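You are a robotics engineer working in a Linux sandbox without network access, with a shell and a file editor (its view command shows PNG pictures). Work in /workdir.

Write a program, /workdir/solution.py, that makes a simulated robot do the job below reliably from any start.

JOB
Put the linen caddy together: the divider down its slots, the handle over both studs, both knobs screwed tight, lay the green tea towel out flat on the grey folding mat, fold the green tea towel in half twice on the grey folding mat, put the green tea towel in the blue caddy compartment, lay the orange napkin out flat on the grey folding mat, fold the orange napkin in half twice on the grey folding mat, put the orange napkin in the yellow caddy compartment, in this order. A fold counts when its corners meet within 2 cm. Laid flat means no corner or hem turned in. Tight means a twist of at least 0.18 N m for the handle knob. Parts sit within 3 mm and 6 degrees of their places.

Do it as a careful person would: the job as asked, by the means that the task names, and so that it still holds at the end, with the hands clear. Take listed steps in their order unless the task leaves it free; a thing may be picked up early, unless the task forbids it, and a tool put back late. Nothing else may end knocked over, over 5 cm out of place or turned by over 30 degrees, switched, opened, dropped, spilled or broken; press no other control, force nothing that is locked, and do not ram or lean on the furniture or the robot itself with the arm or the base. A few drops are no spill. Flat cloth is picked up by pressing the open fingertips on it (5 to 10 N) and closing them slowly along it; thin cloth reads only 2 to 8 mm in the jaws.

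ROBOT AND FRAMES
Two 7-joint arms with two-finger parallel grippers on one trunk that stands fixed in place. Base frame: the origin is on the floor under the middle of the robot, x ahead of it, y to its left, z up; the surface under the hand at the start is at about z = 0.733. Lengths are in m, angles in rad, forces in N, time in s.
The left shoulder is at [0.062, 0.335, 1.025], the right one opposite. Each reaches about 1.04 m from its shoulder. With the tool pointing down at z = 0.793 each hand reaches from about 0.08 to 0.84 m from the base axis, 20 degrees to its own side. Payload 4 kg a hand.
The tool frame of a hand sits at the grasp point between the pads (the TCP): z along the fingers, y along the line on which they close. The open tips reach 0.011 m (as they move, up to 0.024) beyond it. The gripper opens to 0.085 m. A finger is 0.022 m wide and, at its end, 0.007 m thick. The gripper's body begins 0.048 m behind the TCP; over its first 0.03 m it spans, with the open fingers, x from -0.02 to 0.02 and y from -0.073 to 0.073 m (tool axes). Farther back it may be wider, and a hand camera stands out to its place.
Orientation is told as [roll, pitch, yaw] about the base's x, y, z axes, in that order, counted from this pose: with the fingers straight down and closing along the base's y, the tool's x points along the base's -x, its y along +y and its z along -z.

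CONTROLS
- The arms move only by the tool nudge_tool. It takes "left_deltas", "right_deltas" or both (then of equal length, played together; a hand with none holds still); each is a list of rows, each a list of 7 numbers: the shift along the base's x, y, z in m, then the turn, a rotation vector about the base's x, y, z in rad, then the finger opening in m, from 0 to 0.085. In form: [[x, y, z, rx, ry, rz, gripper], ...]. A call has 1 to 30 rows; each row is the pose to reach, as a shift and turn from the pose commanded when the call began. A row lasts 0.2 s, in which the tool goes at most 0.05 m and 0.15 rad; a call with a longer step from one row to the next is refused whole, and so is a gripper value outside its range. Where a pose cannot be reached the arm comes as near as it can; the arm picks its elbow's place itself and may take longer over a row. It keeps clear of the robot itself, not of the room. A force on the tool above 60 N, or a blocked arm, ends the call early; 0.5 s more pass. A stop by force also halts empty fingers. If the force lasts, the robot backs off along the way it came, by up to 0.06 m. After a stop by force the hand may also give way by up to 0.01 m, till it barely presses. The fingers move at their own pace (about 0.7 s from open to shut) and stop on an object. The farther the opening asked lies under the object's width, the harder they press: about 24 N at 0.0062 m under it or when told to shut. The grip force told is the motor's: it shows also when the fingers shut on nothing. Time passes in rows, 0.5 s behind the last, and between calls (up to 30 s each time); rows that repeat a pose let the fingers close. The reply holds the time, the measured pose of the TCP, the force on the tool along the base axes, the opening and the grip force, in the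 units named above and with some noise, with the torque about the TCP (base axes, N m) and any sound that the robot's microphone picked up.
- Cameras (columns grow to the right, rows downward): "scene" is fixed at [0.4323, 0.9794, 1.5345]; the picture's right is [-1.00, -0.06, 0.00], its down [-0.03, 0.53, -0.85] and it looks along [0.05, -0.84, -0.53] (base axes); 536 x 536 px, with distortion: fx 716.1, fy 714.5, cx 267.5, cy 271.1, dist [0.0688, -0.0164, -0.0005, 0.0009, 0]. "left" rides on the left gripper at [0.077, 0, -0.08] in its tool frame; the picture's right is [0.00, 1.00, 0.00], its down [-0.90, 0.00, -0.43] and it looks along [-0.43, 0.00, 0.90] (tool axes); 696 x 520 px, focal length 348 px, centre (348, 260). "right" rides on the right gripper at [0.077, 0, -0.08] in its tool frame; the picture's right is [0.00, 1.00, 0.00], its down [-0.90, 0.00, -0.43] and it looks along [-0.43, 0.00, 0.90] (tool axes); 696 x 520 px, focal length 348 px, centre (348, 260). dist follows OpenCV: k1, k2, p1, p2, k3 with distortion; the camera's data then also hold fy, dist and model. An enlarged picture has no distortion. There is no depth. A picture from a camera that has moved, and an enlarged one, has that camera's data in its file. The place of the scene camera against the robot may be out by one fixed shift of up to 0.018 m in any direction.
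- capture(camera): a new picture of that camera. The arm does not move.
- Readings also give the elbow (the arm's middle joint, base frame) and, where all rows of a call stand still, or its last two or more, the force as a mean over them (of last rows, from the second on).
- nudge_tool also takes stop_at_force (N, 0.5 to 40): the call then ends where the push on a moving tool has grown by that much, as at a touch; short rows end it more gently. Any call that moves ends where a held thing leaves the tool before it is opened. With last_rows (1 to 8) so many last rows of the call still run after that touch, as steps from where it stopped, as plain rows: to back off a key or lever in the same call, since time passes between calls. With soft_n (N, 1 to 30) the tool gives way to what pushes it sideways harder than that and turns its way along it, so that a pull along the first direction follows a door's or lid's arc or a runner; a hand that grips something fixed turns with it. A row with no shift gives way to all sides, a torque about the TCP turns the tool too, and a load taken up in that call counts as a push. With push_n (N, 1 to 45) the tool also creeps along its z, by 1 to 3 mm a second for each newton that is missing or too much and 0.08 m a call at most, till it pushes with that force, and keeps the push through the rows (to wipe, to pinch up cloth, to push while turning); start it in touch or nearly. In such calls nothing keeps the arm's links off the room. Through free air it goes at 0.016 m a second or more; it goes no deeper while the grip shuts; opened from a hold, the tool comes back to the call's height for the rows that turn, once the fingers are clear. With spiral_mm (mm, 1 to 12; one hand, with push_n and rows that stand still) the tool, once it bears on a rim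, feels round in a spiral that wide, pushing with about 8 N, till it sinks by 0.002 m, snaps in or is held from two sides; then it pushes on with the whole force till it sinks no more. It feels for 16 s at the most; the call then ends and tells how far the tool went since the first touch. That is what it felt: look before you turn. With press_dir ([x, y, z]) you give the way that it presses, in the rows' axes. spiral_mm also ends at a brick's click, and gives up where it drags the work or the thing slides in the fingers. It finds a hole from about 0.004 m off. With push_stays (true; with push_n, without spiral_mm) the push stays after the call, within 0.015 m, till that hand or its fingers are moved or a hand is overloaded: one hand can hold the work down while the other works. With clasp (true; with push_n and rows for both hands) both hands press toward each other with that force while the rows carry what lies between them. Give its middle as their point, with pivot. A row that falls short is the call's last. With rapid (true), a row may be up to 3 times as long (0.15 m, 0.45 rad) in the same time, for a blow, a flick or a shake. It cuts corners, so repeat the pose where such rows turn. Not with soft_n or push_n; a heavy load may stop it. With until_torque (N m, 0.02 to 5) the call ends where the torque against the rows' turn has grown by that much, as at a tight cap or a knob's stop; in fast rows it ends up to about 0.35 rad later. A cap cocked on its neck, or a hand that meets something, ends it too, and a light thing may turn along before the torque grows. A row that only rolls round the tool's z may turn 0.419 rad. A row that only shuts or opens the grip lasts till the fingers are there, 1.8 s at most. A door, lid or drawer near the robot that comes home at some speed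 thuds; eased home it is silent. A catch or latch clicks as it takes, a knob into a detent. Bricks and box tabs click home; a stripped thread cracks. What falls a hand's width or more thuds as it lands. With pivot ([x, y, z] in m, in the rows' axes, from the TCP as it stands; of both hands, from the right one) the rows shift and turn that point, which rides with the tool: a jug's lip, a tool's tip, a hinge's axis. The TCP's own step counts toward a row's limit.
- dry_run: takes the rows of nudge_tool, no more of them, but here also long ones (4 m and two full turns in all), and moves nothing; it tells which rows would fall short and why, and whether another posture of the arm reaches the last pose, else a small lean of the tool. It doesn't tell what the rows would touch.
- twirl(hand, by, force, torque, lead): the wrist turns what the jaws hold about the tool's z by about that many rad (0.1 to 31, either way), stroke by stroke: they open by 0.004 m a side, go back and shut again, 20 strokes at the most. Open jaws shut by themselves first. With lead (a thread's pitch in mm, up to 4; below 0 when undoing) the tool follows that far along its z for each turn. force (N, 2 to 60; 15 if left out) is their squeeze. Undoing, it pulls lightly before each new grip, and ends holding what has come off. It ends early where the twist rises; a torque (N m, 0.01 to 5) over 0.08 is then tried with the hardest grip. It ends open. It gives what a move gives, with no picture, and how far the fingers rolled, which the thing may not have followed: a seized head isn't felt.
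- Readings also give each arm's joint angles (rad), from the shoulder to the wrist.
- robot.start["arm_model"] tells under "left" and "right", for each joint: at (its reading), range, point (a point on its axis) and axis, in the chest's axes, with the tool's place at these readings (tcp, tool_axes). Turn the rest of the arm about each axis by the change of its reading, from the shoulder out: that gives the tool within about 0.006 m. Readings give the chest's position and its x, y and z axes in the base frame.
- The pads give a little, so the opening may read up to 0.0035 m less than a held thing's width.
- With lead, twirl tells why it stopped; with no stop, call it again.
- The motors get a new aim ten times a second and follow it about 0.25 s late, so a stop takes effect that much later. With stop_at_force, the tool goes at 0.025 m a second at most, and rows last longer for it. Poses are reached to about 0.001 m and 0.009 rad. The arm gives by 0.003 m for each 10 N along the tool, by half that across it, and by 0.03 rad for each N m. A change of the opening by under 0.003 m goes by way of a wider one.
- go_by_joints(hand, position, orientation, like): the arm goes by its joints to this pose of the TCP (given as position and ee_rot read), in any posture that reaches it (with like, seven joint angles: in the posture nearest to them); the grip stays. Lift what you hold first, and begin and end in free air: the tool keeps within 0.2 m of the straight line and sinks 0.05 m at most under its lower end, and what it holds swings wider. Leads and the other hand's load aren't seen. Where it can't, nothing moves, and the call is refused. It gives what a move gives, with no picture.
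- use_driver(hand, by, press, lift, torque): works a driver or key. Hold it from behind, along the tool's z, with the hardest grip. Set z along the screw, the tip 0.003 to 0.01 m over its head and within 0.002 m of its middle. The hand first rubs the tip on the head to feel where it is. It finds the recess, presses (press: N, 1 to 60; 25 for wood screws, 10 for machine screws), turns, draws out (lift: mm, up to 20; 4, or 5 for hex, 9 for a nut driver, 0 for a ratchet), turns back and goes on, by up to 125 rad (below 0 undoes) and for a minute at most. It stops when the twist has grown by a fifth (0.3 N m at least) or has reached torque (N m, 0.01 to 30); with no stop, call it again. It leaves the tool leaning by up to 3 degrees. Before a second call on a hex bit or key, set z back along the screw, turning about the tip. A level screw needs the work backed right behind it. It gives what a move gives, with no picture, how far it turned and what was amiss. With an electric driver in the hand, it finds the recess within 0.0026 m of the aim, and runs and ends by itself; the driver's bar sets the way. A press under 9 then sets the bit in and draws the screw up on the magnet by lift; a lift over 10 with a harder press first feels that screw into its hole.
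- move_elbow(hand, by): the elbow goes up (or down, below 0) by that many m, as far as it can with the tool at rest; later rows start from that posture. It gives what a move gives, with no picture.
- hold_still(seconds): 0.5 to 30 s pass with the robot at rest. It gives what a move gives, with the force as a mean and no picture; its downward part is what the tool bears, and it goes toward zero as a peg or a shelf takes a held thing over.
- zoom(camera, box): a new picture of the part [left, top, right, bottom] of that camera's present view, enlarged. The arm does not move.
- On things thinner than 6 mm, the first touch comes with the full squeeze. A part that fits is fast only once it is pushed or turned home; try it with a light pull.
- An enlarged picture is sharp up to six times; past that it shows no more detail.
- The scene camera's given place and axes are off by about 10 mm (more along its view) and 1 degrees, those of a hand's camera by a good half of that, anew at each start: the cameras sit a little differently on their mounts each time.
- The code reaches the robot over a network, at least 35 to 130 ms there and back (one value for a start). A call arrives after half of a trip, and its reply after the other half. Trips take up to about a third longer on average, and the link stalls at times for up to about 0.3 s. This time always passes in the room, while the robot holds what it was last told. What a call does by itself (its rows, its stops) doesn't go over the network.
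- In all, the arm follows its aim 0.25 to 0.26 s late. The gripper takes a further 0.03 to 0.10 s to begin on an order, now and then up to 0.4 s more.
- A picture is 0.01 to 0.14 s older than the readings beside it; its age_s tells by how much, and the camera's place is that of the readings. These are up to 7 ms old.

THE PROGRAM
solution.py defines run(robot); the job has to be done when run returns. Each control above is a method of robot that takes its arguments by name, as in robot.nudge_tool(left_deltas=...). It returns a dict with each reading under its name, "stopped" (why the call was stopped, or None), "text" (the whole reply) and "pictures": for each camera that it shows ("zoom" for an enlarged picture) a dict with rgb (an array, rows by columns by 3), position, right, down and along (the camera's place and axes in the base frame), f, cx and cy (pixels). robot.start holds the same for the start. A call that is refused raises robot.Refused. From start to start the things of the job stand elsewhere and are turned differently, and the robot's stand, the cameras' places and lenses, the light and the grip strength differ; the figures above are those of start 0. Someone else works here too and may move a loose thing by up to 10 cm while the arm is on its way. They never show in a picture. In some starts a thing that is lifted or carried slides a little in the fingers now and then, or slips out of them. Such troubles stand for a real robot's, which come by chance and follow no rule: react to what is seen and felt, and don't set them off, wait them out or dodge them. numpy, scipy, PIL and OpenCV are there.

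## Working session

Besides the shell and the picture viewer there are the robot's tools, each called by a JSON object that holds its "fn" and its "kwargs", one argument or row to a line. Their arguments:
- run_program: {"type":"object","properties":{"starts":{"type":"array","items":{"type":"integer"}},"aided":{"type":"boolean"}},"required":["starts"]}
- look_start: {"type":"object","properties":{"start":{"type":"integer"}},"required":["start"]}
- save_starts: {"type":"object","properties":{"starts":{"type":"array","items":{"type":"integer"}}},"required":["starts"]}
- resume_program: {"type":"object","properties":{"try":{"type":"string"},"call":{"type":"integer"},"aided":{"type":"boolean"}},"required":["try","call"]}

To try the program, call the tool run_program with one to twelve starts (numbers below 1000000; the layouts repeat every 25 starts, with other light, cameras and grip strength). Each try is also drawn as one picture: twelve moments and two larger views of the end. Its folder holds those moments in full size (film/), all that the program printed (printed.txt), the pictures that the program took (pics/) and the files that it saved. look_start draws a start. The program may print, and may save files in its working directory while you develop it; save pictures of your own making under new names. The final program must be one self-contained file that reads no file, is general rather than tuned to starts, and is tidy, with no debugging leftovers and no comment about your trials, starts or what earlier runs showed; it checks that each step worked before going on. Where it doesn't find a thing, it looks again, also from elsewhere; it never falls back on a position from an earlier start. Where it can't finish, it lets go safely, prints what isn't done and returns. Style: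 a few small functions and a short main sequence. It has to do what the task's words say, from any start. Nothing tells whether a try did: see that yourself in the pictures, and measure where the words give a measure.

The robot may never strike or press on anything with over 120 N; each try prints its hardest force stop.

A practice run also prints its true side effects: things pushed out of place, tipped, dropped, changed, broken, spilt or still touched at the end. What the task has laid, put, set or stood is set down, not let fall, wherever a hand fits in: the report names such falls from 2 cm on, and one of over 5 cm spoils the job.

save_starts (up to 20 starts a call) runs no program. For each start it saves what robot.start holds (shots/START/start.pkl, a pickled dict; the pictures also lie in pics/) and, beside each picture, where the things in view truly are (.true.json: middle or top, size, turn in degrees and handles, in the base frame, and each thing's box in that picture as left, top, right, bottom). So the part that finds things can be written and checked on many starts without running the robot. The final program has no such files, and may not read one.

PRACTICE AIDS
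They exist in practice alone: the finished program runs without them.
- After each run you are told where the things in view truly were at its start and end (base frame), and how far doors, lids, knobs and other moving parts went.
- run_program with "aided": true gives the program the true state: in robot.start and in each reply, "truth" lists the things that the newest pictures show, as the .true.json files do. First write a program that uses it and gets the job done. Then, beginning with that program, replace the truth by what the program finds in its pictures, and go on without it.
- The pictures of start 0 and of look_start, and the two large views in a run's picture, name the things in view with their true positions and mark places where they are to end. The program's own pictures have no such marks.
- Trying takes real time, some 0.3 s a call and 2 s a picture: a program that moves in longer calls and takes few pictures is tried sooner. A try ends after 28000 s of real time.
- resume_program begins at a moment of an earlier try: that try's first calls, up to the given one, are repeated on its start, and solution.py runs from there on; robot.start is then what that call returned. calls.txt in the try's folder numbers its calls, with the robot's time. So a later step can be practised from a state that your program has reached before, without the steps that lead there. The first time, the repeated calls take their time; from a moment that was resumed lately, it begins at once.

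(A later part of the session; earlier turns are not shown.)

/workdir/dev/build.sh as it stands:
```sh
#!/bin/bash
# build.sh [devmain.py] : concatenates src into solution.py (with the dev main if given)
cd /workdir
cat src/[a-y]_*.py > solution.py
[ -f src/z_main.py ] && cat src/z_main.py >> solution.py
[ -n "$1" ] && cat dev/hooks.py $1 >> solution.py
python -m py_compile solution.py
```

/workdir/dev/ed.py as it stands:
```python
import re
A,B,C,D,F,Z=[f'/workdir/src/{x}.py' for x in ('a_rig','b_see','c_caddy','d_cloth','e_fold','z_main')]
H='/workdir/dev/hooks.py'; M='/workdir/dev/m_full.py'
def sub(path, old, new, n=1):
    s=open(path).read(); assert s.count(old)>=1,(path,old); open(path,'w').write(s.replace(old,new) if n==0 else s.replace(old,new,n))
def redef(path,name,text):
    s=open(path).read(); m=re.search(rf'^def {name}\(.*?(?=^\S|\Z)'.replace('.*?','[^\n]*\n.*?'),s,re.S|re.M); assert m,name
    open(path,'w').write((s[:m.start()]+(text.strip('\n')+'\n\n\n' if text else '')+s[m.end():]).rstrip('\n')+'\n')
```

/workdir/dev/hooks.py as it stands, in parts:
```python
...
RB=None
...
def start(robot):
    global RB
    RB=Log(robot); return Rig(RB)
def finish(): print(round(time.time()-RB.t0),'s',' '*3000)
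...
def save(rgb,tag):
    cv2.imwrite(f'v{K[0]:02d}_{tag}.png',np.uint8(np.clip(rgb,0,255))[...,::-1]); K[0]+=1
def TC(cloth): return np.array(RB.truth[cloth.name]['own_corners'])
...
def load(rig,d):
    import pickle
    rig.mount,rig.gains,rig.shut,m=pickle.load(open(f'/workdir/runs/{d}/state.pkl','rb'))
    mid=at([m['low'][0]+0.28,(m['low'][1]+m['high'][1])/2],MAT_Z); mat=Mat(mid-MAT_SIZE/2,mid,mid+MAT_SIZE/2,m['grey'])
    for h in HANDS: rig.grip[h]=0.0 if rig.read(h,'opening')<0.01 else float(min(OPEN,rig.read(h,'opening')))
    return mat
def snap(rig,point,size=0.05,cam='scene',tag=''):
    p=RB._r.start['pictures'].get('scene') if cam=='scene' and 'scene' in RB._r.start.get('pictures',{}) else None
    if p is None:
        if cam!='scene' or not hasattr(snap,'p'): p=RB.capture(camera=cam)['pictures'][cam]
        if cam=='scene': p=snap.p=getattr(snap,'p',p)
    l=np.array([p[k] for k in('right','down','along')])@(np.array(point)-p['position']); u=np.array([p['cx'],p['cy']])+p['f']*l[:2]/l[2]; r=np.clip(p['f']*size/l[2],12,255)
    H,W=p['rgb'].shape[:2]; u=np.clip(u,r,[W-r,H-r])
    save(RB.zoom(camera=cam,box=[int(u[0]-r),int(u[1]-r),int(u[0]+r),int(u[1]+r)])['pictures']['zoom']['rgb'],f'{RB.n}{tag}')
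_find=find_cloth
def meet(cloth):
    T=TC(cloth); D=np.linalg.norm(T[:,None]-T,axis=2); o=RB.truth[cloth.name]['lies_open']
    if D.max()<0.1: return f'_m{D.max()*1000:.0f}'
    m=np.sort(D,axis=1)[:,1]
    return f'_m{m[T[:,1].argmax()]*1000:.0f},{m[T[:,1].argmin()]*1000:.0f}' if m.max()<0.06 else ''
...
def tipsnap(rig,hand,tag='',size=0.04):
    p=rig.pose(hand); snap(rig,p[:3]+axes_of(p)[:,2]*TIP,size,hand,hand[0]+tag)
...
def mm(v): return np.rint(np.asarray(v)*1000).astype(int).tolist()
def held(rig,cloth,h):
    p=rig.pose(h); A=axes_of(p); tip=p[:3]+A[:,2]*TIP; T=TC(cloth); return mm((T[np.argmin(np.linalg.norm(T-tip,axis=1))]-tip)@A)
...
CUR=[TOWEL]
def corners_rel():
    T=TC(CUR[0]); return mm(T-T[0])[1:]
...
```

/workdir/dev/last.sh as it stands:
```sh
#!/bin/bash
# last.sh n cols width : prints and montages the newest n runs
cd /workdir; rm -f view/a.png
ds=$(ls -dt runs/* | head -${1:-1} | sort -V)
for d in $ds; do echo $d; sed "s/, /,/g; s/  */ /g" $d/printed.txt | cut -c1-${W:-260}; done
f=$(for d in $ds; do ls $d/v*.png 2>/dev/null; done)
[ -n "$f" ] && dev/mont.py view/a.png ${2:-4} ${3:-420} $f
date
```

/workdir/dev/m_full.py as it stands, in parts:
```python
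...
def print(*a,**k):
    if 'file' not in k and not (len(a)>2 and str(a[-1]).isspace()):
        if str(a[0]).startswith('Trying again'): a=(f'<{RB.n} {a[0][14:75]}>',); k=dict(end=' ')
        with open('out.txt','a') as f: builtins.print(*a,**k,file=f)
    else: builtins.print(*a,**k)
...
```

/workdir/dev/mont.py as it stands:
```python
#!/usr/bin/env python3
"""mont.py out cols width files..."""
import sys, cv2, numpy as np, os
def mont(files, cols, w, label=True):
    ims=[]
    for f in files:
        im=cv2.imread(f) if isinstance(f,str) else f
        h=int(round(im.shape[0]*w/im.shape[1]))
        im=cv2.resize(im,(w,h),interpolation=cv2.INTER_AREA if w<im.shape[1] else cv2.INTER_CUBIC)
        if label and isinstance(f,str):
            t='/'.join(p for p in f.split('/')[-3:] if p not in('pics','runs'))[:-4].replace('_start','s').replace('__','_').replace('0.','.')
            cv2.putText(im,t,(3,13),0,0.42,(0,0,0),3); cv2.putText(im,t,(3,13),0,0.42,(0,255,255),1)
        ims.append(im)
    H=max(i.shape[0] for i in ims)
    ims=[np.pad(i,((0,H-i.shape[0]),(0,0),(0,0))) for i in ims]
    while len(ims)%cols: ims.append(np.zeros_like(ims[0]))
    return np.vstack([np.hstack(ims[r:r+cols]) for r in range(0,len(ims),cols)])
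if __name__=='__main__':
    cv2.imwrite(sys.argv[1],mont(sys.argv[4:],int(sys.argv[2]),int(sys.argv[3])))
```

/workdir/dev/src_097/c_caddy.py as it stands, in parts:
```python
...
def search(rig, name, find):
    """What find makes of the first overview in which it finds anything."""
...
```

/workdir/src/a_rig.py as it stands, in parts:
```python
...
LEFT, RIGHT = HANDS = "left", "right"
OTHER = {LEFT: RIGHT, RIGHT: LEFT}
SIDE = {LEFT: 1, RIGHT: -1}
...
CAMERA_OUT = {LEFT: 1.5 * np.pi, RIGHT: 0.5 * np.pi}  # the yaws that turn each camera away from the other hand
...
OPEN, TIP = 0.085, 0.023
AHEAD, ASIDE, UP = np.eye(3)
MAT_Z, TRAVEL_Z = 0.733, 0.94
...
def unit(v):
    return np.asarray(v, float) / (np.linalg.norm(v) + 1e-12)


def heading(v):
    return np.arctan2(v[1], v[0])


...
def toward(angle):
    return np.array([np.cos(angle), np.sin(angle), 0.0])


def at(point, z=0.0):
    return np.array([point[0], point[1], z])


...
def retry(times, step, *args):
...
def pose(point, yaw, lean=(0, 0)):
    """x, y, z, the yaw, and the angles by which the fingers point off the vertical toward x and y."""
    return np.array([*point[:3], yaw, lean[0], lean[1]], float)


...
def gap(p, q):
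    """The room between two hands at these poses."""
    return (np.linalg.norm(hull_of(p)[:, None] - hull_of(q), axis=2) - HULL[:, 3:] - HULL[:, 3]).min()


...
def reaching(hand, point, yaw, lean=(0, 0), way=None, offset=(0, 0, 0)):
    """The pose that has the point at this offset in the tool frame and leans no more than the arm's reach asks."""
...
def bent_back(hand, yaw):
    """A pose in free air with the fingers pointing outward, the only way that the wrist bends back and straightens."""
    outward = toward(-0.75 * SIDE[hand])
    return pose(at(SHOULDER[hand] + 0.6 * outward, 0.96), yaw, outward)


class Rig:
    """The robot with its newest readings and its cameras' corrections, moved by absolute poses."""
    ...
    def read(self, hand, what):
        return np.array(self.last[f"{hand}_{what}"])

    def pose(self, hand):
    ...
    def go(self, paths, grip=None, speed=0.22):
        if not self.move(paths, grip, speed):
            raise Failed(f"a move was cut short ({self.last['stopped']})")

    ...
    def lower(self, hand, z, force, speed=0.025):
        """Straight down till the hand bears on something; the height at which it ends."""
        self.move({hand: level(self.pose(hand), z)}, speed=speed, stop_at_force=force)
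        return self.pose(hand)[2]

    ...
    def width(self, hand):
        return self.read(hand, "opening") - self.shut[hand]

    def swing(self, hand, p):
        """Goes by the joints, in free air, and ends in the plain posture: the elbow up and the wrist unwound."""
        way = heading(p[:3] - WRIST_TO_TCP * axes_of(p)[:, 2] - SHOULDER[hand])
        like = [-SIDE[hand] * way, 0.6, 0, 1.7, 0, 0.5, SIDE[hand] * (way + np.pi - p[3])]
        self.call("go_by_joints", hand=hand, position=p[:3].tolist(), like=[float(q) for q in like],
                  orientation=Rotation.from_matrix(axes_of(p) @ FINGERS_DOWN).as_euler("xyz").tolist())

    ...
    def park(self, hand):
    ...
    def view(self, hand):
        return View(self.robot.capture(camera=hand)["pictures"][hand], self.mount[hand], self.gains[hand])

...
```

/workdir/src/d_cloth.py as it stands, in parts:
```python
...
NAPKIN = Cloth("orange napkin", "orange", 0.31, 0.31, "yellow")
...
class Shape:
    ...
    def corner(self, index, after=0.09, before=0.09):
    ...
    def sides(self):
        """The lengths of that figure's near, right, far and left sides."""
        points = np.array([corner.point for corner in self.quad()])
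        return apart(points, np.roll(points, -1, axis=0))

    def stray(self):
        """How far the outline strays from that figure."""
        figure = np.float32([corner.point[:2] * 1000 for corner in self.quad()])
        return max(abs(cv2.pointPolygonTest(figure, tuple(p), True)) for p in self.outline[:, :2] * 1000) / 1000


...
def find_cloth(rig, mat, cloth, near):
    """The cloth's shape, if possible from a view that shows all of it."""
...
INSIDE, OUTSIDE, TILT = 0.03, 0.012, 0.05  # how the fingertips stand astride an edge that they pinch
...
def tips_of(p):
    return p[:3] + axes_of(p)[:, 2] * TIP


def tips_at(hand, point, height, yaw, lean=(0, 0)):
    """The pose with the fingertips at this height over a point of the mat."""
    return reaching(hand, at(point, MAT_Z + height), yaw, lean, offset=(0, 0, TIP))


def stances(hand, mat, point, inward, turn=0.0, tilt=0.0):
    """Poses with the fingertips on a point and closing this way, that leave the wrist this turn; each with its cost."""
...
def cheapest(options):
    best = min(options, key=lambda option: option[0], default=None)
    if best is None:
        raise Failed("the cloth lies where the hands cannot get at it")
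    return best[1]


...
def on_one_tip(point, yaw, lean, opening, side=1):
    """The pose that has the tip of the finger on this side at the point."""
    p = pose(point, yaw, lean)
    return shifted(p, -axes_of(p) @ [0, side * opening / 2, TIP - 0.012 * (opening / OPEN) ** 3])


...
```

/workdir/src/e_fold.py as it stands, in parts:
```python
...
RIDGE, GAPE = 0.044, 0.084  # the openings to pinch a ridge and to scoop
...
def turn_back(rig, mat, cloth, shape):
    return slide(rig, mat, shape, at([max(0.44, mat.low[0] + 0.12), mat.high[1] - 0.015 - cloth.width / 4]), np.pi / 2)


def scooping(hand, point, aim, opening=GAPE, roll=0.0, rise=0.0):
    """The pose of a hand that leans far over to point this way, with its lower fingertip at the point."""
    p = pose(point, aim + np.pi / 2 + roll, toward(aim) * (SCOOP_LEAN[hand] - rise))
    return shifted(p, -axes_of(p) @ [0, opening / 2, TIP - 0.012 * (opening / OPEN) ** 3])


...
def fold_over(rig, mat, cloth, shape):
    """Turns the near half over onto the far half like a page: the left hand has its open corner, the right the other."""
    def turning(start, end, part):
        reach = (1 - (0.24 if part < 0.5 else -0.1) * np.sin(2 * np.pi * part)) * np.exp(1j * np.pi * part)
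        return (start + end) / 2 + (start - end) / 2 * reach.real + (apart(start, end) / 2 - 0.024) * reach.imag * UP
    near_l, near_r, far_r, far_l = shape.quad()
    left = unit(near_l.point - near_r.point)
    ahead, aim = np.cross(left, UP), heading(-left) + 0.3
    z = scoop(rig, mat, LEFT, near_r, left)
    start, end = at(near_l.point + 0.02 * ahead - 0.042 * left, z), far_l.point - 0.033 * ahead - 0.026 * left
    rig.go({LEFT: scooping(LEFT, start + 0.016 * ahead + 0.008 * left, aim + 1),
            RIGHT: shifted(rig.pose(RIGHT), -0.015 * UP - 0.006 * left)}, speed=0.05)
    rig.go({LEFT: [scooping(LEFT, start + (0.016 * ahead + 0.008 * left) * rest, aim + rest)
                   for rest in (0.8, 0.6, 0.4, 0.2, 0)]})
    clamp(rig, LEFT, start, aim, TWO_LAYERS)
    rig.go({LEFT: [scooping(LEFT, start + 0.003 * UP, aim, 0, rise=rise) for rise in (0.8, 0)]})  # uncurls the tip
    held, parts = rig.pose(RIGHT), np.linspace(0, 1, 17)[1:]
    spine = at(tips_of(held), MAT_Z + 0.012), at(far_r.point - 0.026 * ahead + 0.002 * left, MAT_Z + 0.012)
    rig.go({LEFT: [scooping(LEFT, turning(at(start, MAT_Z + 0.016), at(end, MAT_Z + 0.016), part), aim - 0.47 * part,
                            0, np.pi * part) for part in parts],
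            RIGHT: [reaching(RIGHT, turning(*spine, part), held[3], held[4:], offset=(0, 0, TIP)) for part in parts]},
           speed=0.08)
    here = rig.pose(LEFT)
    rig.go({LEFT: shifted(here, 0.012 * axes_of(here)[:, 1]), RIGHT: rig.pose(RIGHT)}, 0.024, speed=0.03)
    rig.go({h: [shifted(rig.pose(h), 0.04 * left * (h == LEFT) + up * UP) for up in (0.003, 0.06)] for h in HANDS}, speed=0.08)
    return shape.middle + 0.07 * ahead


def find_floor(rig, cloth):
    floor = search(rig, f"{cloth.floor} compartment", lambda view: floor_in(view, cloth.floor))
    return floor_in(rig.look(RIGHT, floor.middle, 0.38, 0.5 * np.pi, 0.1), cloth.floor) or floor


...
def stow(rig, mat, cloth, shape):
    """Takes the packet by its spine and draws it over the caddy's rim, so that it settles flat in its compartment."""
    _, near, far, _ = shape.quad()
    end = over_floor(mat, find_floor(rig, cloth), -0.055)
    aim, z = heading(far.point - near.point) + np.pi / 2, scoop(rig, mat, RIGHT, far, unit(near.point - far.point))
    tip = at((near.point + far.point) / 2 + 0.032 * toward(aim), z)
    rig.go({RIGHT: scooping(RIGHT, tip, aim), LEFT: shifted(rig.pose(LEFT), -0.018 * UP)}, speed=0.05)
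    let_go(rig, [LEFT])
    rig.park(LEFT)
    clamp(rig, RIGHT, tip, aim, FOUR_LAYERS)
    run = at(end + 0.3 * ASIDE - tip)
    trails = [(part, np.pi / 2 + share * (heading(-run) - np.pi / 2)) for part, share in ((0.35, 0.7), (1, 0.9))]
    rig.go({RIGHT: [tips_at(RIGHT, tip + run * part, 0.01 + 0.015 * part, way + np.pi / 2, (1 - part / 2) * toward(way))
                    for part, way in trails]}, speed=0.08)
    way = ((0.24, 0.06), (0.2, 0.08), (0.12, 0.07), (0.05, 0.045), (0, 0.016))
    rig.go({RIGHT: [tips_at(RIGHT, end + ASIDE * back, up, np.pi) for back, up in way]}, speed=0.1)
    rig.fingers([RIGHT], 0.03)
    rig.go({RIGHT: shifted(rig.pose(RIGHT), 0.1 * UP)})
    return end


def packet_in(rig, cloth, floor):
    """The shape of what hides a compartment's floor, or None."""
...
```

```bash
cd /workdir; cp src/e_fold.py dev/e_fold_109.py; python - <<'E'
import sys,re; sys.path.insert(0,'dev')
from ed import *
redef(F,'scoop','''
def scoop(rig, mat, hand, corner, along, inward):
    """The other hand pinches a fold inward at a corner and lifts it, so that this one can slip a finger under the edge
    that runs along from there. Gives the height at which that fingertip just clears the mat.
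    """
    def lifting(up, slack):
        return tips_at(helper, hold + slack * corner.inward, up, stance[3], 0.6 * along)

    def under(depth, aside, z):
        return scooping(hand, at(corner.point + depth * across + aside * along, z), heading(across) - 0.25)
    helper, across = OTHER[hand], unit(corner.inward - along * (corner.inward @ along))
    hold = corner.point + 0.009 * (across + along) + 0.018 * inward
    gate = (hold - corner.point) @ along + 0.042
    stance = cheapest((cost + 0.1 * abs(p[3] - CAMERA_OUT[helper]), p)
                      for cost, p in stances(helper, mat, hold, inward, 0, TILT))
    rig.park(helper)
    if hand == LEFT:
        rig.swing(LEFT, bent_back(LEFT, 1.2))
    rig.go({hand: [under(0.1, 0.15, MAT_Z + 0.05), under(-0.03, 0.15, MAT_Z + 0.025)]}, GAPE)
    z = rig.lower(hand, MAT_Z, 2) - under(0, 0, 0)[2] + 0.002
    rig.go({hand: under(-0.03, 0.15, z)})
    try:
        retry(2, pinch, rig, helper, stance, inward)
    except Failed:
        rig.park(helper)
        rig.go({hand: [under(-0.03, 0.15, MAT_Z + 0.04), under(0.1, 0.15, MAT_Z + 0.1)]})
        raise
    rig.go({helper: [lifting(0.02, 0), lifting(0.06, 0.018)]}, speed=0.08)
    rig.go({hand: [under(-0.025, gate, z), under(0.045, gate, z), under(0.05, gate + 0.02, z)]}, speed=0.05)
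    rig.go({helper: lifting(0.04, 0), hand: under(0.045, 0.1, z)}, speed=0.05)
    return z
''')
sub(F,"scoop(rig, mat, LEFT, near_r, left)","scoop(rig, mat, LEFT, near_r, left, left)")
sub(F,"""    aim, z = heading(far.point - near.point) + np.pi / 2, scoop(rig, mat, RIGHT, far, unit(near.point - far.point))
""","""    aim = heading(far.point - near.point) + np.pi / 2
    z = scoop(rig, mat, RIGHT, far, unit(near.point - far.point), toward(aim))
""")
sub(F,"far_r.point - 0.026 * ahead + 0.002 * left","far_r.point - 0.014 * ahead + 0.022 * left")
sub(F,"RIGHT: [reaching(RIGHT, turning(*spine, part), held[3], held[4:], offset=(0, 0, TIP)) for part in parts]},\n           speed=0.08)","RIGHT: [on_one_tip(turning(*spine, part), held[3] - np.pi * part, held[4:], 0) for part in parts]}, speed=0.08)")
sub(F,"0.04 * left * (h == LEFT) + up * UP","0.04 * left * SIDE[h] + up * UP")
E
cat > dev/m_h.py <<'E'
_clamp=clamp
def clamp(rig,hand,*a):
    try: _clamp(rig,hand,*a)
    except Failed: pass
    print('c',round(rig.width(hand)*1000,2)); tipsnap(rig,hand,'c',0.06); print(mm(TC(CUR[0])-tips_of(rig.pose(hand))))
_go=Rig.go
def go2(self,paths,*a,**k):
    if len(paths)==2 and len(paths[LEFT])==16:
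        self.view(RIGHT); T=TC(CUR[0])
        for i in range(0,16,8):
            _go(self,{h:p[i:i+8] for h,p in paths.items()},*a,**k); snap(self,T.mean(0)+[0.03,-0.1,0.05],0.17); print('arc',mm((TC(CUR[0])-T)[T[:,0].argmax()]),mm((TC(CUR[0])-tips_of(self.pose(LEFT)))[T[:,0].argmin()]),self.read(LEFT,'contact_force'))
        return
    _go(self,paths,*a,**k)
    for h in HANDS:
        if self.grip[OTHER[h]]==0 and self.grip[h]==GAPE and (h in paths or h==LEFT): tipsnap(self,h,'s',0.08)
    if traceback.extract_stack()[-2].name=='stow': self.view(RIGHT); print(corners_rel())
    g=gap(self.pose(LEFT),self.pose(RIGHT))
    if g<0.01: print('gap',mm(g))
Rig.go=go2
def run(robot):
    rig=start(robot); print(time.strftime('%X'))
    try:
        mat=load(rig,'042_start11'); rig.view(RIGHT)
        cloth=CUR[0]=NAPKIN
        shape=_find(rig,mat,cloth,np.array(RB.truth[cloth.name]['centre']))
        for step in (fold_hanging,turn_sideways,fold_over): shape=find_cloth(rig,mat,cloth,step(rig,mat,cloth,shape)); print(corners_rel(),mm(shape.sides()),mm(shape.stray()))
        if meet(cloth):
            shape=find_cloth(rig,mat,cloth,turn_back(rig,mat,cloth,shape))
            stow(rig,mat,cloth,shape); floor=find_floor(rig,cloth); s=packet_in(rig,cloth,floor); print(meet(cloth),mm(s.sides()),mm(s.stray()),mm([floor.length,floor.width])); save(rig.view(RIGHT).rgb,'in')
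    except Exception: print(traceback.format_exc(chain=False)[-500:])
    finish()
E
dev/build.sh dev/m_h.py; grep -E "^(109|110|111|112|114|116) " runs/109_start11/log.txt | cut -c1-420
```

```text
109 t=963.7 (1.8s) nudge_tool {'right_deltas': 1} | R p[0.6357,-0.6321,0.8057] r[0.002,0.005,3.138] F[-0.5,0.7,0.1] M[0.05,0.01,-0.03] o0.0304 g0.2 q7=3.061 {'left_mean force': [0.21,-0.2,-0.02],'right_mean force': [-0.17,-0.01,0.24]}
110 t=964.5 (0.4s) nudge_tool {'right_deltas': 3} | R p[0.6355,-0.633,0.8172] r[0.002,0.007,3.129] F[0.2,0.8,0.4] M[-0.04,0.02,0.04] o0.0304 g0.0 q7=3.06 {'right hand out of reach,approached as far as the arm can': 'row 1 (row 1: joint 7 at its end (1 is at the shoulder); short by 0.021 m and 0.0 rad)'}
111 t=964.5 (0.6s) capture {'camera': 'right'}
112 t=966.1 (0.6s) nudge_tool {'right_deltas': 22} | R p[0.6334,-0.6345,0.838] r[0.0,0.003,3.121] F[0.2,0.2,-0.6] M[0.01,0.02,-0.05] o0.085 g0.1 q7=3.063 {'right hand out of reach,approached as far as the arm can': 'row 1 (row 1: joint 7 at its end (1 is at the shoulder); short by 0.022 m and 0.017 rad)'}
114 t=967.2 (0.6s) nudge_tool {'right_deltas': 14} | R p[0.631,-0.6353,0.8594] r[0.0,0.005,3.112] F[0.4,-0.3,-0.2] M[0.02,0.01,-0.05] o0.085 g0.1 q7=3.063 {'right hand out of reach,approached as far as the arm can': 'row 1 (row 1: joint 7 at its end (1 is at the shoulder); short by 0.023 m and 0.017 rad)'}
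116 t=968.2 (0.4s) nudge_tool {'right_deltas': 13} | R p[0.6302,-0.6357,0.8674] r[-0.002,0.005,3.103] F[-0.2,0.7,0.5] M[0.01,-0.02,0.04] o0.085 g0.0 q7=3.06 {'right hand out of reach,approached as far as the arm can': 'row 1 (row 1: joint 7 at its end (1 is at the shoulder); short by 0.036 m and 0.0 rad)'}
```

{"fn": "resume_program", "kwargs": {
  "try": "042_start11",
  "call": 329,
  "aided": true
}}

```text
start 11: the program ran to its end; ended at 963 s after 121 calls; force stops 0; side effects: none; picture: runs/110_start11/film.png
truly, at the start (base frame, m): caddy divider middle [0.327, -0.205, 0.761], turned 87.0 degrees; caddy handle middle [0.584, -0.222, 0.741], turned 6.0 degrees; handle knob middle [0.362, -0.456, 0.744], turned 138.0 degrees; handle knob middle [0.505, -0.376, 0.744], turned 36.0 degrees; green tea towel middle [0.294, 0.027, 0.747], its own corners [[0.287, 0.116, 0.731], [0.251, 0.057, 0.733], [0.389, -0.057, 0.734], [0.313, 0.005, 0.781]], 26% lying open; grey folding mat top [0.5, -0.285, 0.733], turned -90.0 degrees; blue caddy compartment top [0.378, -0.645, 0.736], turned -90.0 degrees; orange napkin middle [0.58, 0.085, 0.746], its own corners [[0.623, 0.095, 0.732], [0.668, 0.046, 0.734], [0.582, -0.029, 0.731], [0.518, 0.2, 0.732]], 31% lying open; yellow caddy compartment top [0.621, -0.645, 0.736], turned -90.0 degrees; linen caddy middle [0.49, -0.645, 0.805], turned -90.0 degrees; fountain tower middle [0.44, 0.278, 0.797], turned -90.0 degrees; fountain auger middle [0.535, 0.297, 0.819], turned -90.0 degrees; small tier middle [0.325, 0.293, 0.743], turned -90.0 degrees
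truly, at the end (base frame, m): caddy divider middle [0.51, -0.646, 0.764], turned 90.0 degrees; caddy handle middle [0.51, -0.645, 0.858], turned 90.0 degrees; handle knob middle [0.51, -0.762, 0.883], turned 138.0 degrees; handle knob middle [0.51, -0.528, 0.883], turned 36.0 degrees; green tea towel middle [0.363, -0.644, 0.747], its own corners [[0.303, -0.749, 0.737], [0.275, -0.54, 0.75], [0.256, -0.543, 0.771], [0.269, -0.743, 0.751]], 32% lying open; grey folding mat top [0.5, -0.285, 0.733], turned -90.0 degrees; blue caddy compartment top [0.378, -0.644, 0.736], turned -90.0 degrees; orange napkin middle [0.636, -0.664, 0.739], its own corners [[0.57, -0.593, 0.737], [0.568, -0.589, 0.738], [0.546, -0.6, 0.738], [0.549, -0.603, 0.743]], 26% lying open; yellow caddy compartment top [0.621, -0.645, 0.736], turned -90.0 degrees; linen caddy middle [0.49, -0.644, 0.805], turned -90.0 degrees; fountain base middle [0.44, 0.533, 0.772], turned -90.0 degrees; fountain tower middle [0.44, 0.278, 0.797], turned -90.0 degrees; fountain crown middle [0.3, 0.398, 0.742], turned -90.0 degrees; tier spacer middle [0.29, 0.492, 0.738], turned -90.0 degrees; medium tier middle [0.425, 0.383, 0.743], turned -90.0 degrees; fountain auger middle [0.535, 0.297, 0.819], turned -90.0 degrees
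```

```bash
cd /workdir; dev/last.sh 1 5 380
```

```text
runs/110_start11
23:41:36
l1.8 r1.9 |0@21 o50_m4,4 [[-3,3,1],[-5,-313,-1],[-7,-310,-3]] [316,158,317,155] 8
|1@28 o51_m4,4 [[3,3,1],[-306,-34,-1],[-303,-32,-3]] [156,320,156,309] 7
r5.8 c 1.6
[[283,68,-7],[285,71,-6],[-21,32,21],[-17,33,20]]
arc [0,0,0] [-5,34,25] [ 0.8 -3.6 0. ]
arc [2,0,0] [8,36,20] [ 2. -6.8 -0.8]
|10@69 o28_m32 [[2,3,1],[-15,28,-4],[-16,26,4]] [156,161,182,156] 10
|11@76 o28_m33 l5.8 [[-3,4,1],[-30,-9,0],[-28,-10,6]]
gap -8
c 2.8
[[-51,123,-10],[-54,127,-9],[-81,114,-10],[-79,113,-4]]
[[-5,1,1],[-15,-27,0],[-12,-26,6]]
[[-2,4,1],[-24,-7,1],[-20,-8,6]]
[[-2,4,1],[-24,-7,1],[-21,-10,6]]
_m25 [150,150,166,178] 12 [208,196]
321 s 
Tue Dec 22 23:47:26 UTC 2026
```

View /workdir/view/a.png

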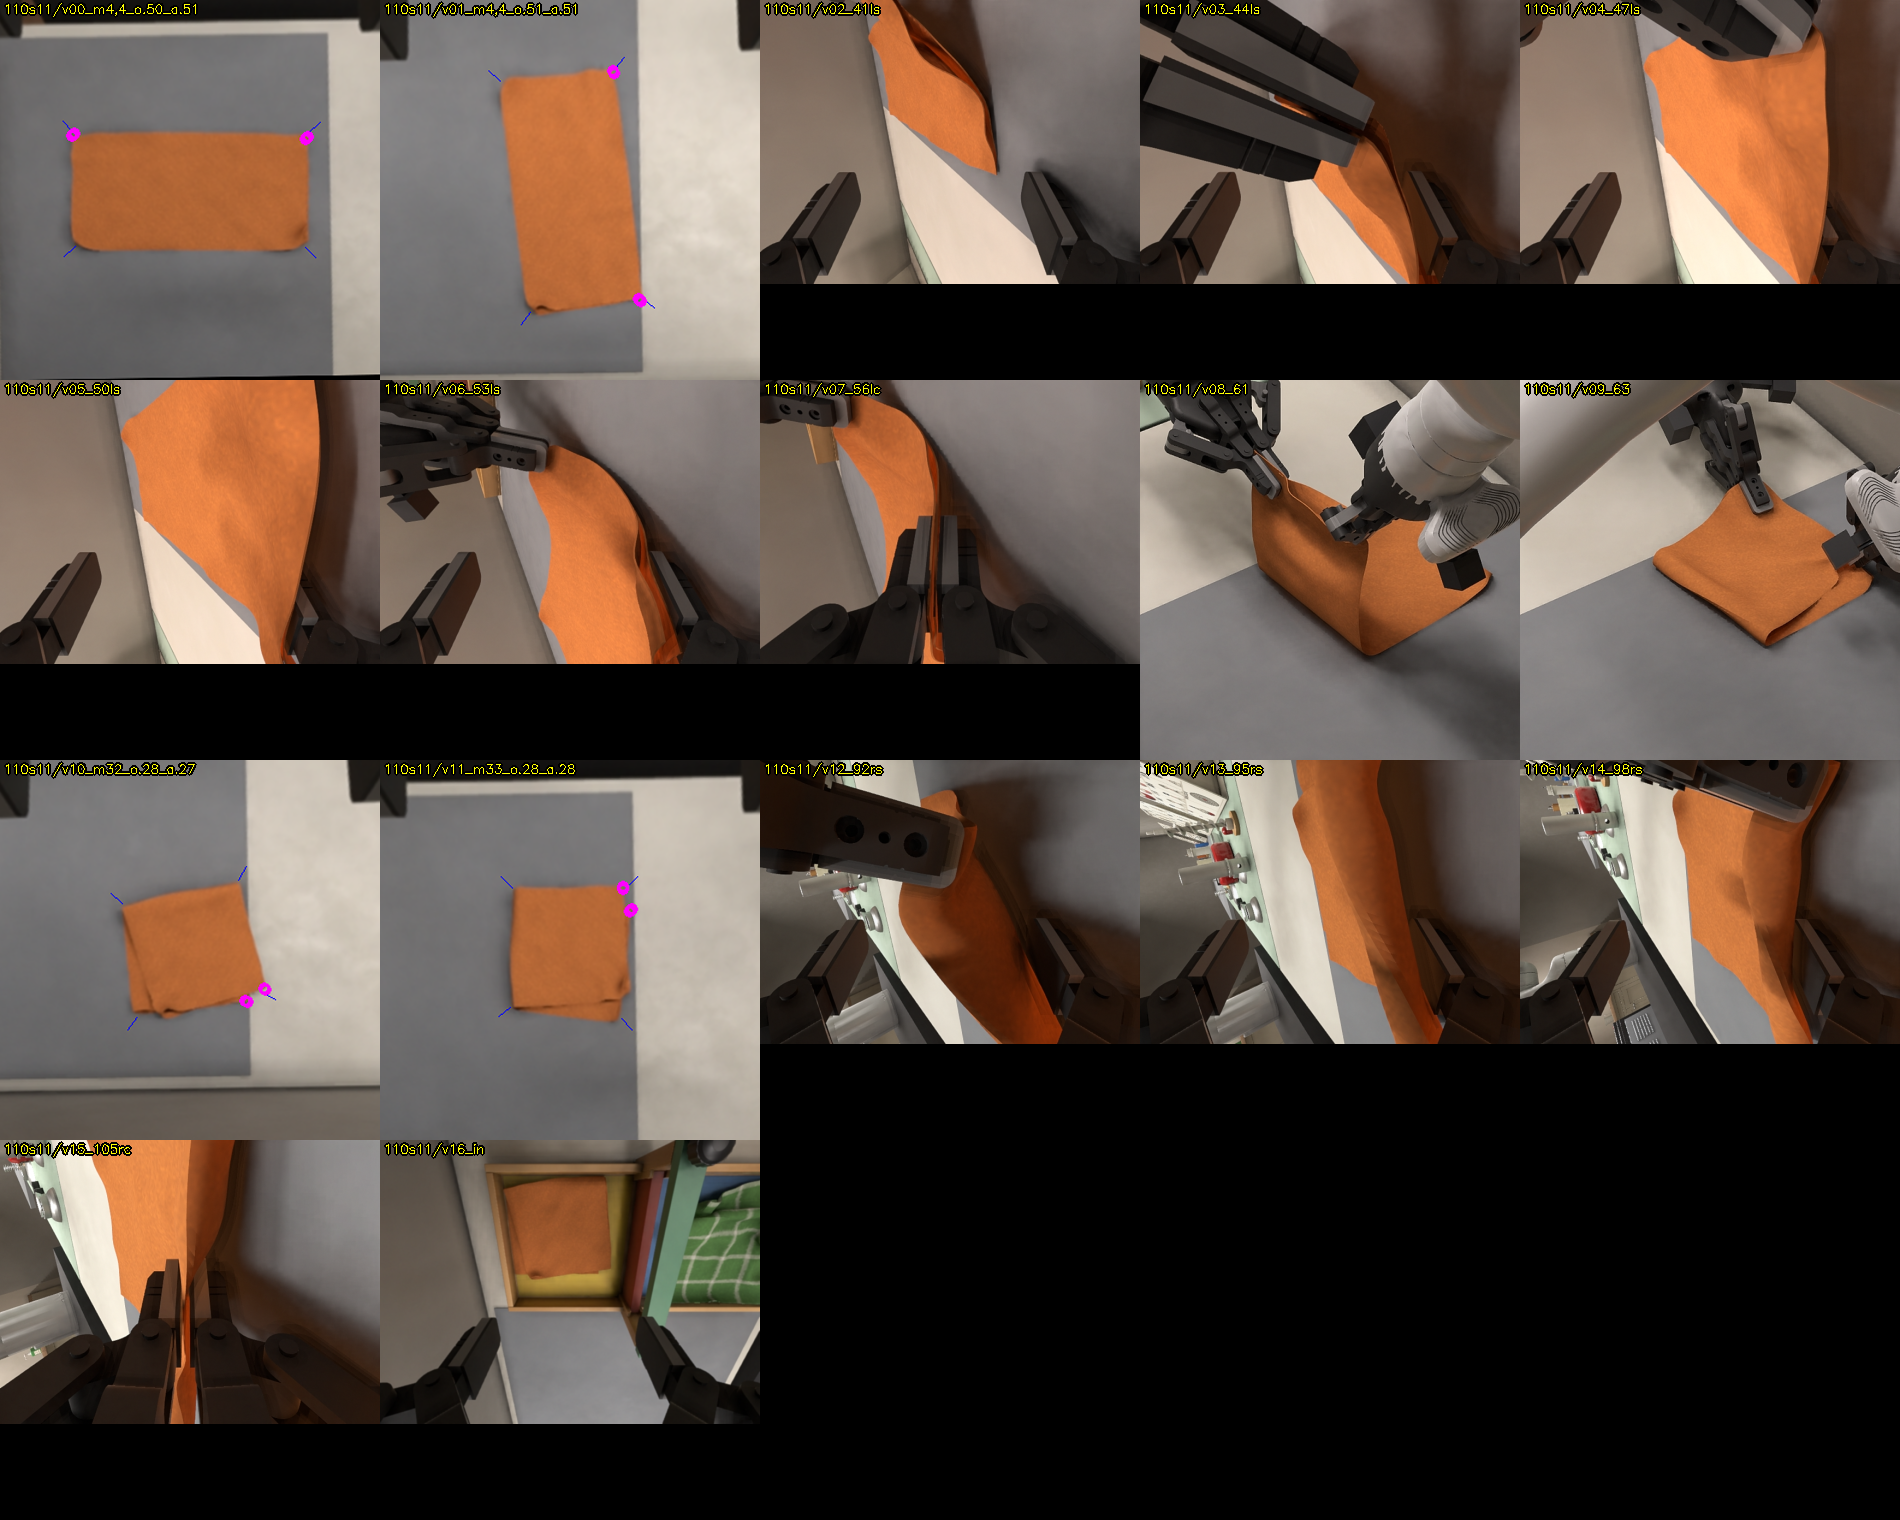

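```bash
cd /workdir; grep -A2 "push_n': 6" runs/110_start11/log.txt | cut -c1-210; grep -E "^(10[3-8]) " runs/109_start11/log.txt | cut -c1-200;  grep -E "^(10[2-9]|11[0-5]) " runs/110_start11/log.txt | cut -c1-200;
```

```text
37 t=821.1 (5.3s) nudge_tool {'push_n': 6,'right_deltas': 9} | R p[0.3921,-0.2248,0.7586] r[-0.057,0.002,-3.061] F[1.3,-0.7,4.3] M[0.01,-0.03,0.03] o0.0058 g2.7 q7=-0.012
38 t=822.0 (1.7s) nudge_tool {'right_deltas': 1} | R p[0.3921,-0.2248,0.7586] r[-0.057,0.002,-3.063] F[0.3,-1.2,4.1] M[0.04,-0.01,0.0] o0.0058 g2.9 q7=-0.012 {'left_mean force': [0.15,0.1,0.22],'right_mean forc
39 t=824.0 (4.7s) nudge_tool {'right_deltas': 7} | R p[0.4011,-0.2204,0.8105] r[-0.593,-0.001,-3.061] F[1.1,0.1,-0.4] M[-0.04,0.0,-0.01] o0.002 g30.3 q7=0.579
--
87 t=912.6 (6.7s) nudge_tool {'push_n': 6,'left_deltas': 9} | L p[0.5034,-0.2058,0.759] r[-0.05,0.0,3.096] F[-1.1,-1.5,5.1] M[-0.02,0.01,-0.04] o0.0059 g5.2 q7=-0.894
88 t=913.4 (3.3s) nudge_tool {'left_deltas': 1} | L p[0.5035,-0.2057,0.759] r[-0.05,0.0,3.096] F[-0.1,-1.2,5.0] M[0.03,0.0,0.01] o0.0059 g5.0 q7=-0.894 {'left_mean force': [-0.36,-1.37,5.28],'right_mean force':
89 t=915.5 (9.1s) nudge_tool {'left_deltas': 7} | L p[0.5011,-0.1836,0.8098] r[0.246,-0.382,3.047] F[0.7,-1.9,0.4] M[0.03,0.01,0.04] o0.0053 g3.0 q7=-0.681
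103 t=953.7 (1.1s) capture {'camera': 'right'}
104 t=953.7 (1.1s) zoom {'camera': 'right','box': [182,161,515,495]}
105 t=957.7 (10.3s) nudge_tool {'right_deltas': 23} | R p[0.5442,-0.3083,0.7693] r[-0.749,-0.002,-2.581] F[0.0,-0.5,0.4] M[-0.03,0.03,-0.01] o0.0016 g29.5 q7=3.061 {'right hand out of reach,approached
106 t=957.7 (1.0s) capture {'camera': 'right'}
107 t=962.5 (12.0s) nudge_tool {'right_deltas': 23} | R p[0.6357,-0.632,0.8056] r[0.008,0.007,3.138] F[0.6,0.0,-0.4] M[-0.02,0.01,0.01] o0.0016 g29.5 q7=3.054 {'right hand out of reach,approached as f
108 t=962.5 (1.2s) capture {'camera': 'right'}
102 t=932.2 (6.6s) nudge_tool {'left_deltas': 19} | L p[0.3575,0.4599,1.1223] r[0.003,0.0,3.096] F[-0.6,0.6,-0.3] M[-0.03,-0.01,0.03] o0.0458 g0.1 q7=0.461
103 t=934.4 (4.5s) nudge_tool {'right_deltas': 8} | R p[0.4337,-0.2141,0.7559] r[-1.002,-0.002,3.1] F[0.0,0.3,-0.3] M[0.01,-0.01,-0.01] o0.0028 g30.0 q7=0.855
104 t=934.4 (0.9s) capture {'camera': 'right'}
105 t=934.4 (0.9s) zoom {'camera': 'right','box': [181,162,516,496]}
106 t=939.5 (13.2s) nudge_tool {'right_deltas': 20} | R p[0.6422,-0.407,0.7784] r[-0.495,0.002,-2.44] F[-0.1,-0.2,0.0] M[0.01,0.01,-0.01] o0.0028 g29.8 q7=0.874
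107 t=939.5 (0.8s) capture {'camera': 'right'}
108 t=944.7 (16.2s) nudge_tool {'right_deltas': 22} | R p[0.6347,-0.7002,0.7739] r[-0.005,0.004,-3.138] F[0.9,0.5,0.3] M[0.02,0.01,0.01] o0.0028 g29.8 q7=0.529
109 t=944.7 (1.4s) capture {'camera': 'right'}
110 t=946.1 (2.9s) nudge_tool {'right_deltas': 1} | R p[0.6344,-0.7002,0.7736] r[-0.004,0.003,3.136] F[0.2,-0.4,0.3] M[-0.03,0.01,0.01] o0.0301 g0.0 q7=0.52 {'left_mean force': [-0.15,0.03,0.0],'right
111 t=947.3 (2.7s) nudge_tool {'right_deltas': 3} | R p[0.6361,-0.7015,0.8721] r[-0.004,0.003,3.136] F[0.1,-0.2,0.3] M[0.01,-0.01,0.03] o0.0301 g0.1 q7=0.532
112 t=947.3 (0.7s) capture {'camera': 'right'}
113 t=952.4 (1.7s) nudge_tool {'right_deltas': 21} | R p[0.5124,-0.3238,1.2] r[-0.004,-0.003,0.453] F[-1.1,0.0,-0.3] M[0.0,-0.02,0.01] o0.0855 g0.1 q7=-2.616
114 t=952.4 (0.6s) capture {'camera': 'right'}
115 t=957.3 (1.6s) nudge_tool {'right_deltas': 20} | R p[0.5511,-0.2968,1.1997] r[0.009,-0.003,-3.137] F[0.3,-0.2,0.0] M[-0.01,-0.02,0.02] o0.0855 g0.1 q7=-0.113
```

```bash
cd /workdir; python - <<'E'
import re,glob,collections
C=collections.Counter(); ex=[]
for f in glob.glob('runs/098_*/log.txt'):
    L=[l for l in open(f).read().splitlines() if l[0]!='#']
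    for i,l in enumerate(L):
        if not re.search(r"push_n': (6|8),",l) or 'spiral' in l: continue
        for h,o,g in re.findall(r"\| (.) p\S+ r\S+ F\S+ M\S+ o(\S+) g(\S+)",l):
            if float(o)<0.0006: continue
            seq=[];lost=False
            for k in L[i+1:i+12]:
                m=re.search(rf"\| {h} p\S+ r\S+ F\S+ M\S+ o(\S+) g(\S+)",k)
                if m:
                    if float(m[1])>0.02: break
                    seq.append((round(float(m[1])*1000,1),float(m[2])))
                    if 'left the tool' in k and f'({"left" if h=="L" else "right"} hand' in k: lost=True;break
            weak=float(g)<15
            C[(weak,float(o)>0.003,'lost' if lost else 'none' if not seq else 'weak' if seq[0][1]<15 else 'firm')]+=1
            if weak and seq and seq[0][1]<15: ex.append((o,g,seq,lost))
for k in sorted(C): print(k,C[k])
for e in ex[:14]: print(e)
E
```

```text
(False, False, 'firm') 337
(False, False, 'lost') 13
(False, False, 'none') 15
(False, False, 'weak') 2
(False, True, 'firm') 35
(False, True, 'weak') 4
(True, False, 'firm') 1
(True, False, 'lost') 3
(True, False, 'none') 1
(True, False, 'weak') 34
(True, True, 'firm') 79
(True, True, 'lost') 2
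(True, True, 'none') 1
(True, True, 'weak') 24
('0.0035', '4.3', [(3.5, 3.8), (2.5, 43.5), (2.5, 43.4), (2.5, 43.6), (2.5, 43.6)], False)
('0.0036', '13.2', [(3.0, 13.1), (3.0, 12.8)], False)
('0.0011', '2.4', [(0.7, 0.1), (0.7, 0.1), (0.7, 0.1), (0.7, 0.1), (0.7, 0.1), (0.7, 0.0)], False)
('0.0026', '12.5', [(2.6, 12.2), (2.6, 11.8), (2.6, 11.6), (2.6, 11.7), (2.6, 12.3)], False)
('0.0027', '10.3', [(2.7, 10.2), (2.7, 11.0), (2.7, 10.3), (2.7, 9.6), (2.7, 10.7)], False)
('0.0021', '12.6', [(2.1, 12.4), (2.1, 12.1), (2.1, 12.4), (2.1, 11.8), (2.1, 12.1)], False)
('0.0041', '5.0', [(4.1, 4.9), (4.1, 4.5), (4.1, 5.3)], False)
('0.0039', '9.0', [(3.9, 9.1), (3.9, 9.0), (3.6, 6.3)], False)
('0.003', '3.9', [(3.0, 4.3), (3.0, 4.3), (3.0, 5.2), (3.0, 4.5), (3.0, 4.8)], False)
('0.0033', '4.7', [(2.7, 4.3), (2.7, 4.5)], False)
('0.0017', '14.3', [(1.3, 13.3), (0.1, 7.9)], True)
('0.0046', '5.1', [(3.5, 2.5), (3.5, 2.6)], False)
('0.002', '14.0', [(2.0, 14.5), (2.0, 14.5), (2.0, 14.0), (2.0, 15.0), (2.0, 14.6)], False)
('0.0019', '4.5', [(1.9, 4.0), (1.9, 4.3)], False)
```

```bash
cd /workdir; sed -n 68,82p runs/109_start11/log.txt | grep "| R" | sed -E 's/F\[.*q7/q7/' | cut -c1-200; sed -n 76,88p runs/110_start11/log.txt | grep "| R" | sed -E 's/F\[.*q7/q7/' | cut -c1-200; python - <<'E'
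import sys; sys.path.insert(0,'/workdir/dev'); from ik import *
a=pose([0.62,-0.6,1.036],1.57); 
for aim in (1.32,1.1):
    b=scooping(RIGHT,np.array([0.36,-0.12,0.783]),aim); q=ik(RIGHT,a)[0]
    for t in np.linspace(0,1,11):
        q,e=ik(RIGHT,a+(b-a)*t,q); print(q,e) if round(t*10)%2==0 else 0
E
```

```text
68 t=886.1 (1.0s) nudge_tool {'right_deltas': 9} | R p[0.5295,-0.1483,1.1474] r[-0.002,-0.002,-3.141] q7=-0.435
70 t=891.0 (1.8s) nudge_tool {'right_deltas': 20} | R p[0.5169,-0.3239,1.2034] r[-0.003,-0.002,0.445] q7=-2.621
72 t=893.8 (1.0s) nudge_tool {'right_deltas': 9} | R p[0.6392,-0.6107,1.0319] r[0.0,0.004,1.576] q7=-1.08
74 t=898.9 (2.0s) nudge_tool {'right_deltas': 18} | R p[0.428,-0.115,0.8284] r[-0.979,-0.024,2.577] q7=0.585 {'right hand out of reach,approached as far as the arm can': 'row 15 (row 15: joint 4 at it
75 t=901.9 (2.7s) nudge_tool {'right_deltas': 20,'stop_at_force': 2} | R p[0.4267,-0.1137,0.7817] r[-0.977,-0.023,2.58] q7=0.649 STOP:stopped in row 12 (right hand): the force on the tool changed by a
76 t=903.8 (3.5s) nudge_tool {'right_deltas': 3} | R p[0.4153,-0.1424,0.7823] r[-0.981,-0.014,2.59] q7=0.99 {'right hand out of reach,approached as far as the arm can': 'row 1 (row 1: joint 4 at its e
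77 t=890.9 (1.8s) nudge_tool {'right_deltas': 20} | R p[0.5144,-0.324,1.2002] r[0.003,-0.009,0.452] q7=-2.587
79 t=894.3 (1.2s) nudge_tool {'right_deltas': 9} | R p[0.6417,-0.6096,1.0355] r[-0.002,0.007,1.571] q7=-1.075
81 t=900.3 (2.2s) nudge_tool {'right_deltas': 20} | R p[0.3635,-0.2417,0.7946] r[-0.996,0.002,2.849] q7=0.913
82 t=902.0 (0.6s) nudge_tool {'right_deltas': 13,'stop_at_force': 2} | R p[0.3655,-0.2409,0.7809] r[-0.995,0.002,2.85] q7=0.925 STOP:stopped in row 5 (right hand): the force on the tool changed by as 
83 t=902.8 (0.5s) nudge_tool {'right_deltas': 1} | R p[0.3636,-0.2427,0.7825] r[-1.007,-0.003,2.849] q7=0.925
[-0.45  0.83  0.    0.63  0.    1.68 -1.12] 0.0
[-0.44  0.6  -0.    1.2  -0.2   1.38 -0.82] 0.0
[-0.42  0.49 -0.    1.62 -0.44  1.15 -0.42] 0.0
[-0.38  0.45  0.    1.98 -0.76  0.95  0.13] 0.0
[-0.3   0.55 -0.    2.29 -1.25  0.85  0.91] 0.0
[-0.13  0.87  0.    2.53 -1.85  1.05  1.87] 0.0
[-0.45  0.83  0.    0.63  0.    1.68 -1.12] 0.0
[-0.44  0.57  0.    1.26 -0.21  1.31 -0.86] 0.0
[-0.42  0.44  0.    1.71 -0.47  1.03 -0.46] 0.0
[-0.38  0.39 -0.    2.09 -0.88  0.82  0.15] 0.0
[-0.29  0.51  0.    2.44 -1.57  0.78  1.08] 0.0
[-0.06  0.97 -0.    2.7  -2.2   1.27  2.08] 0.0
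```

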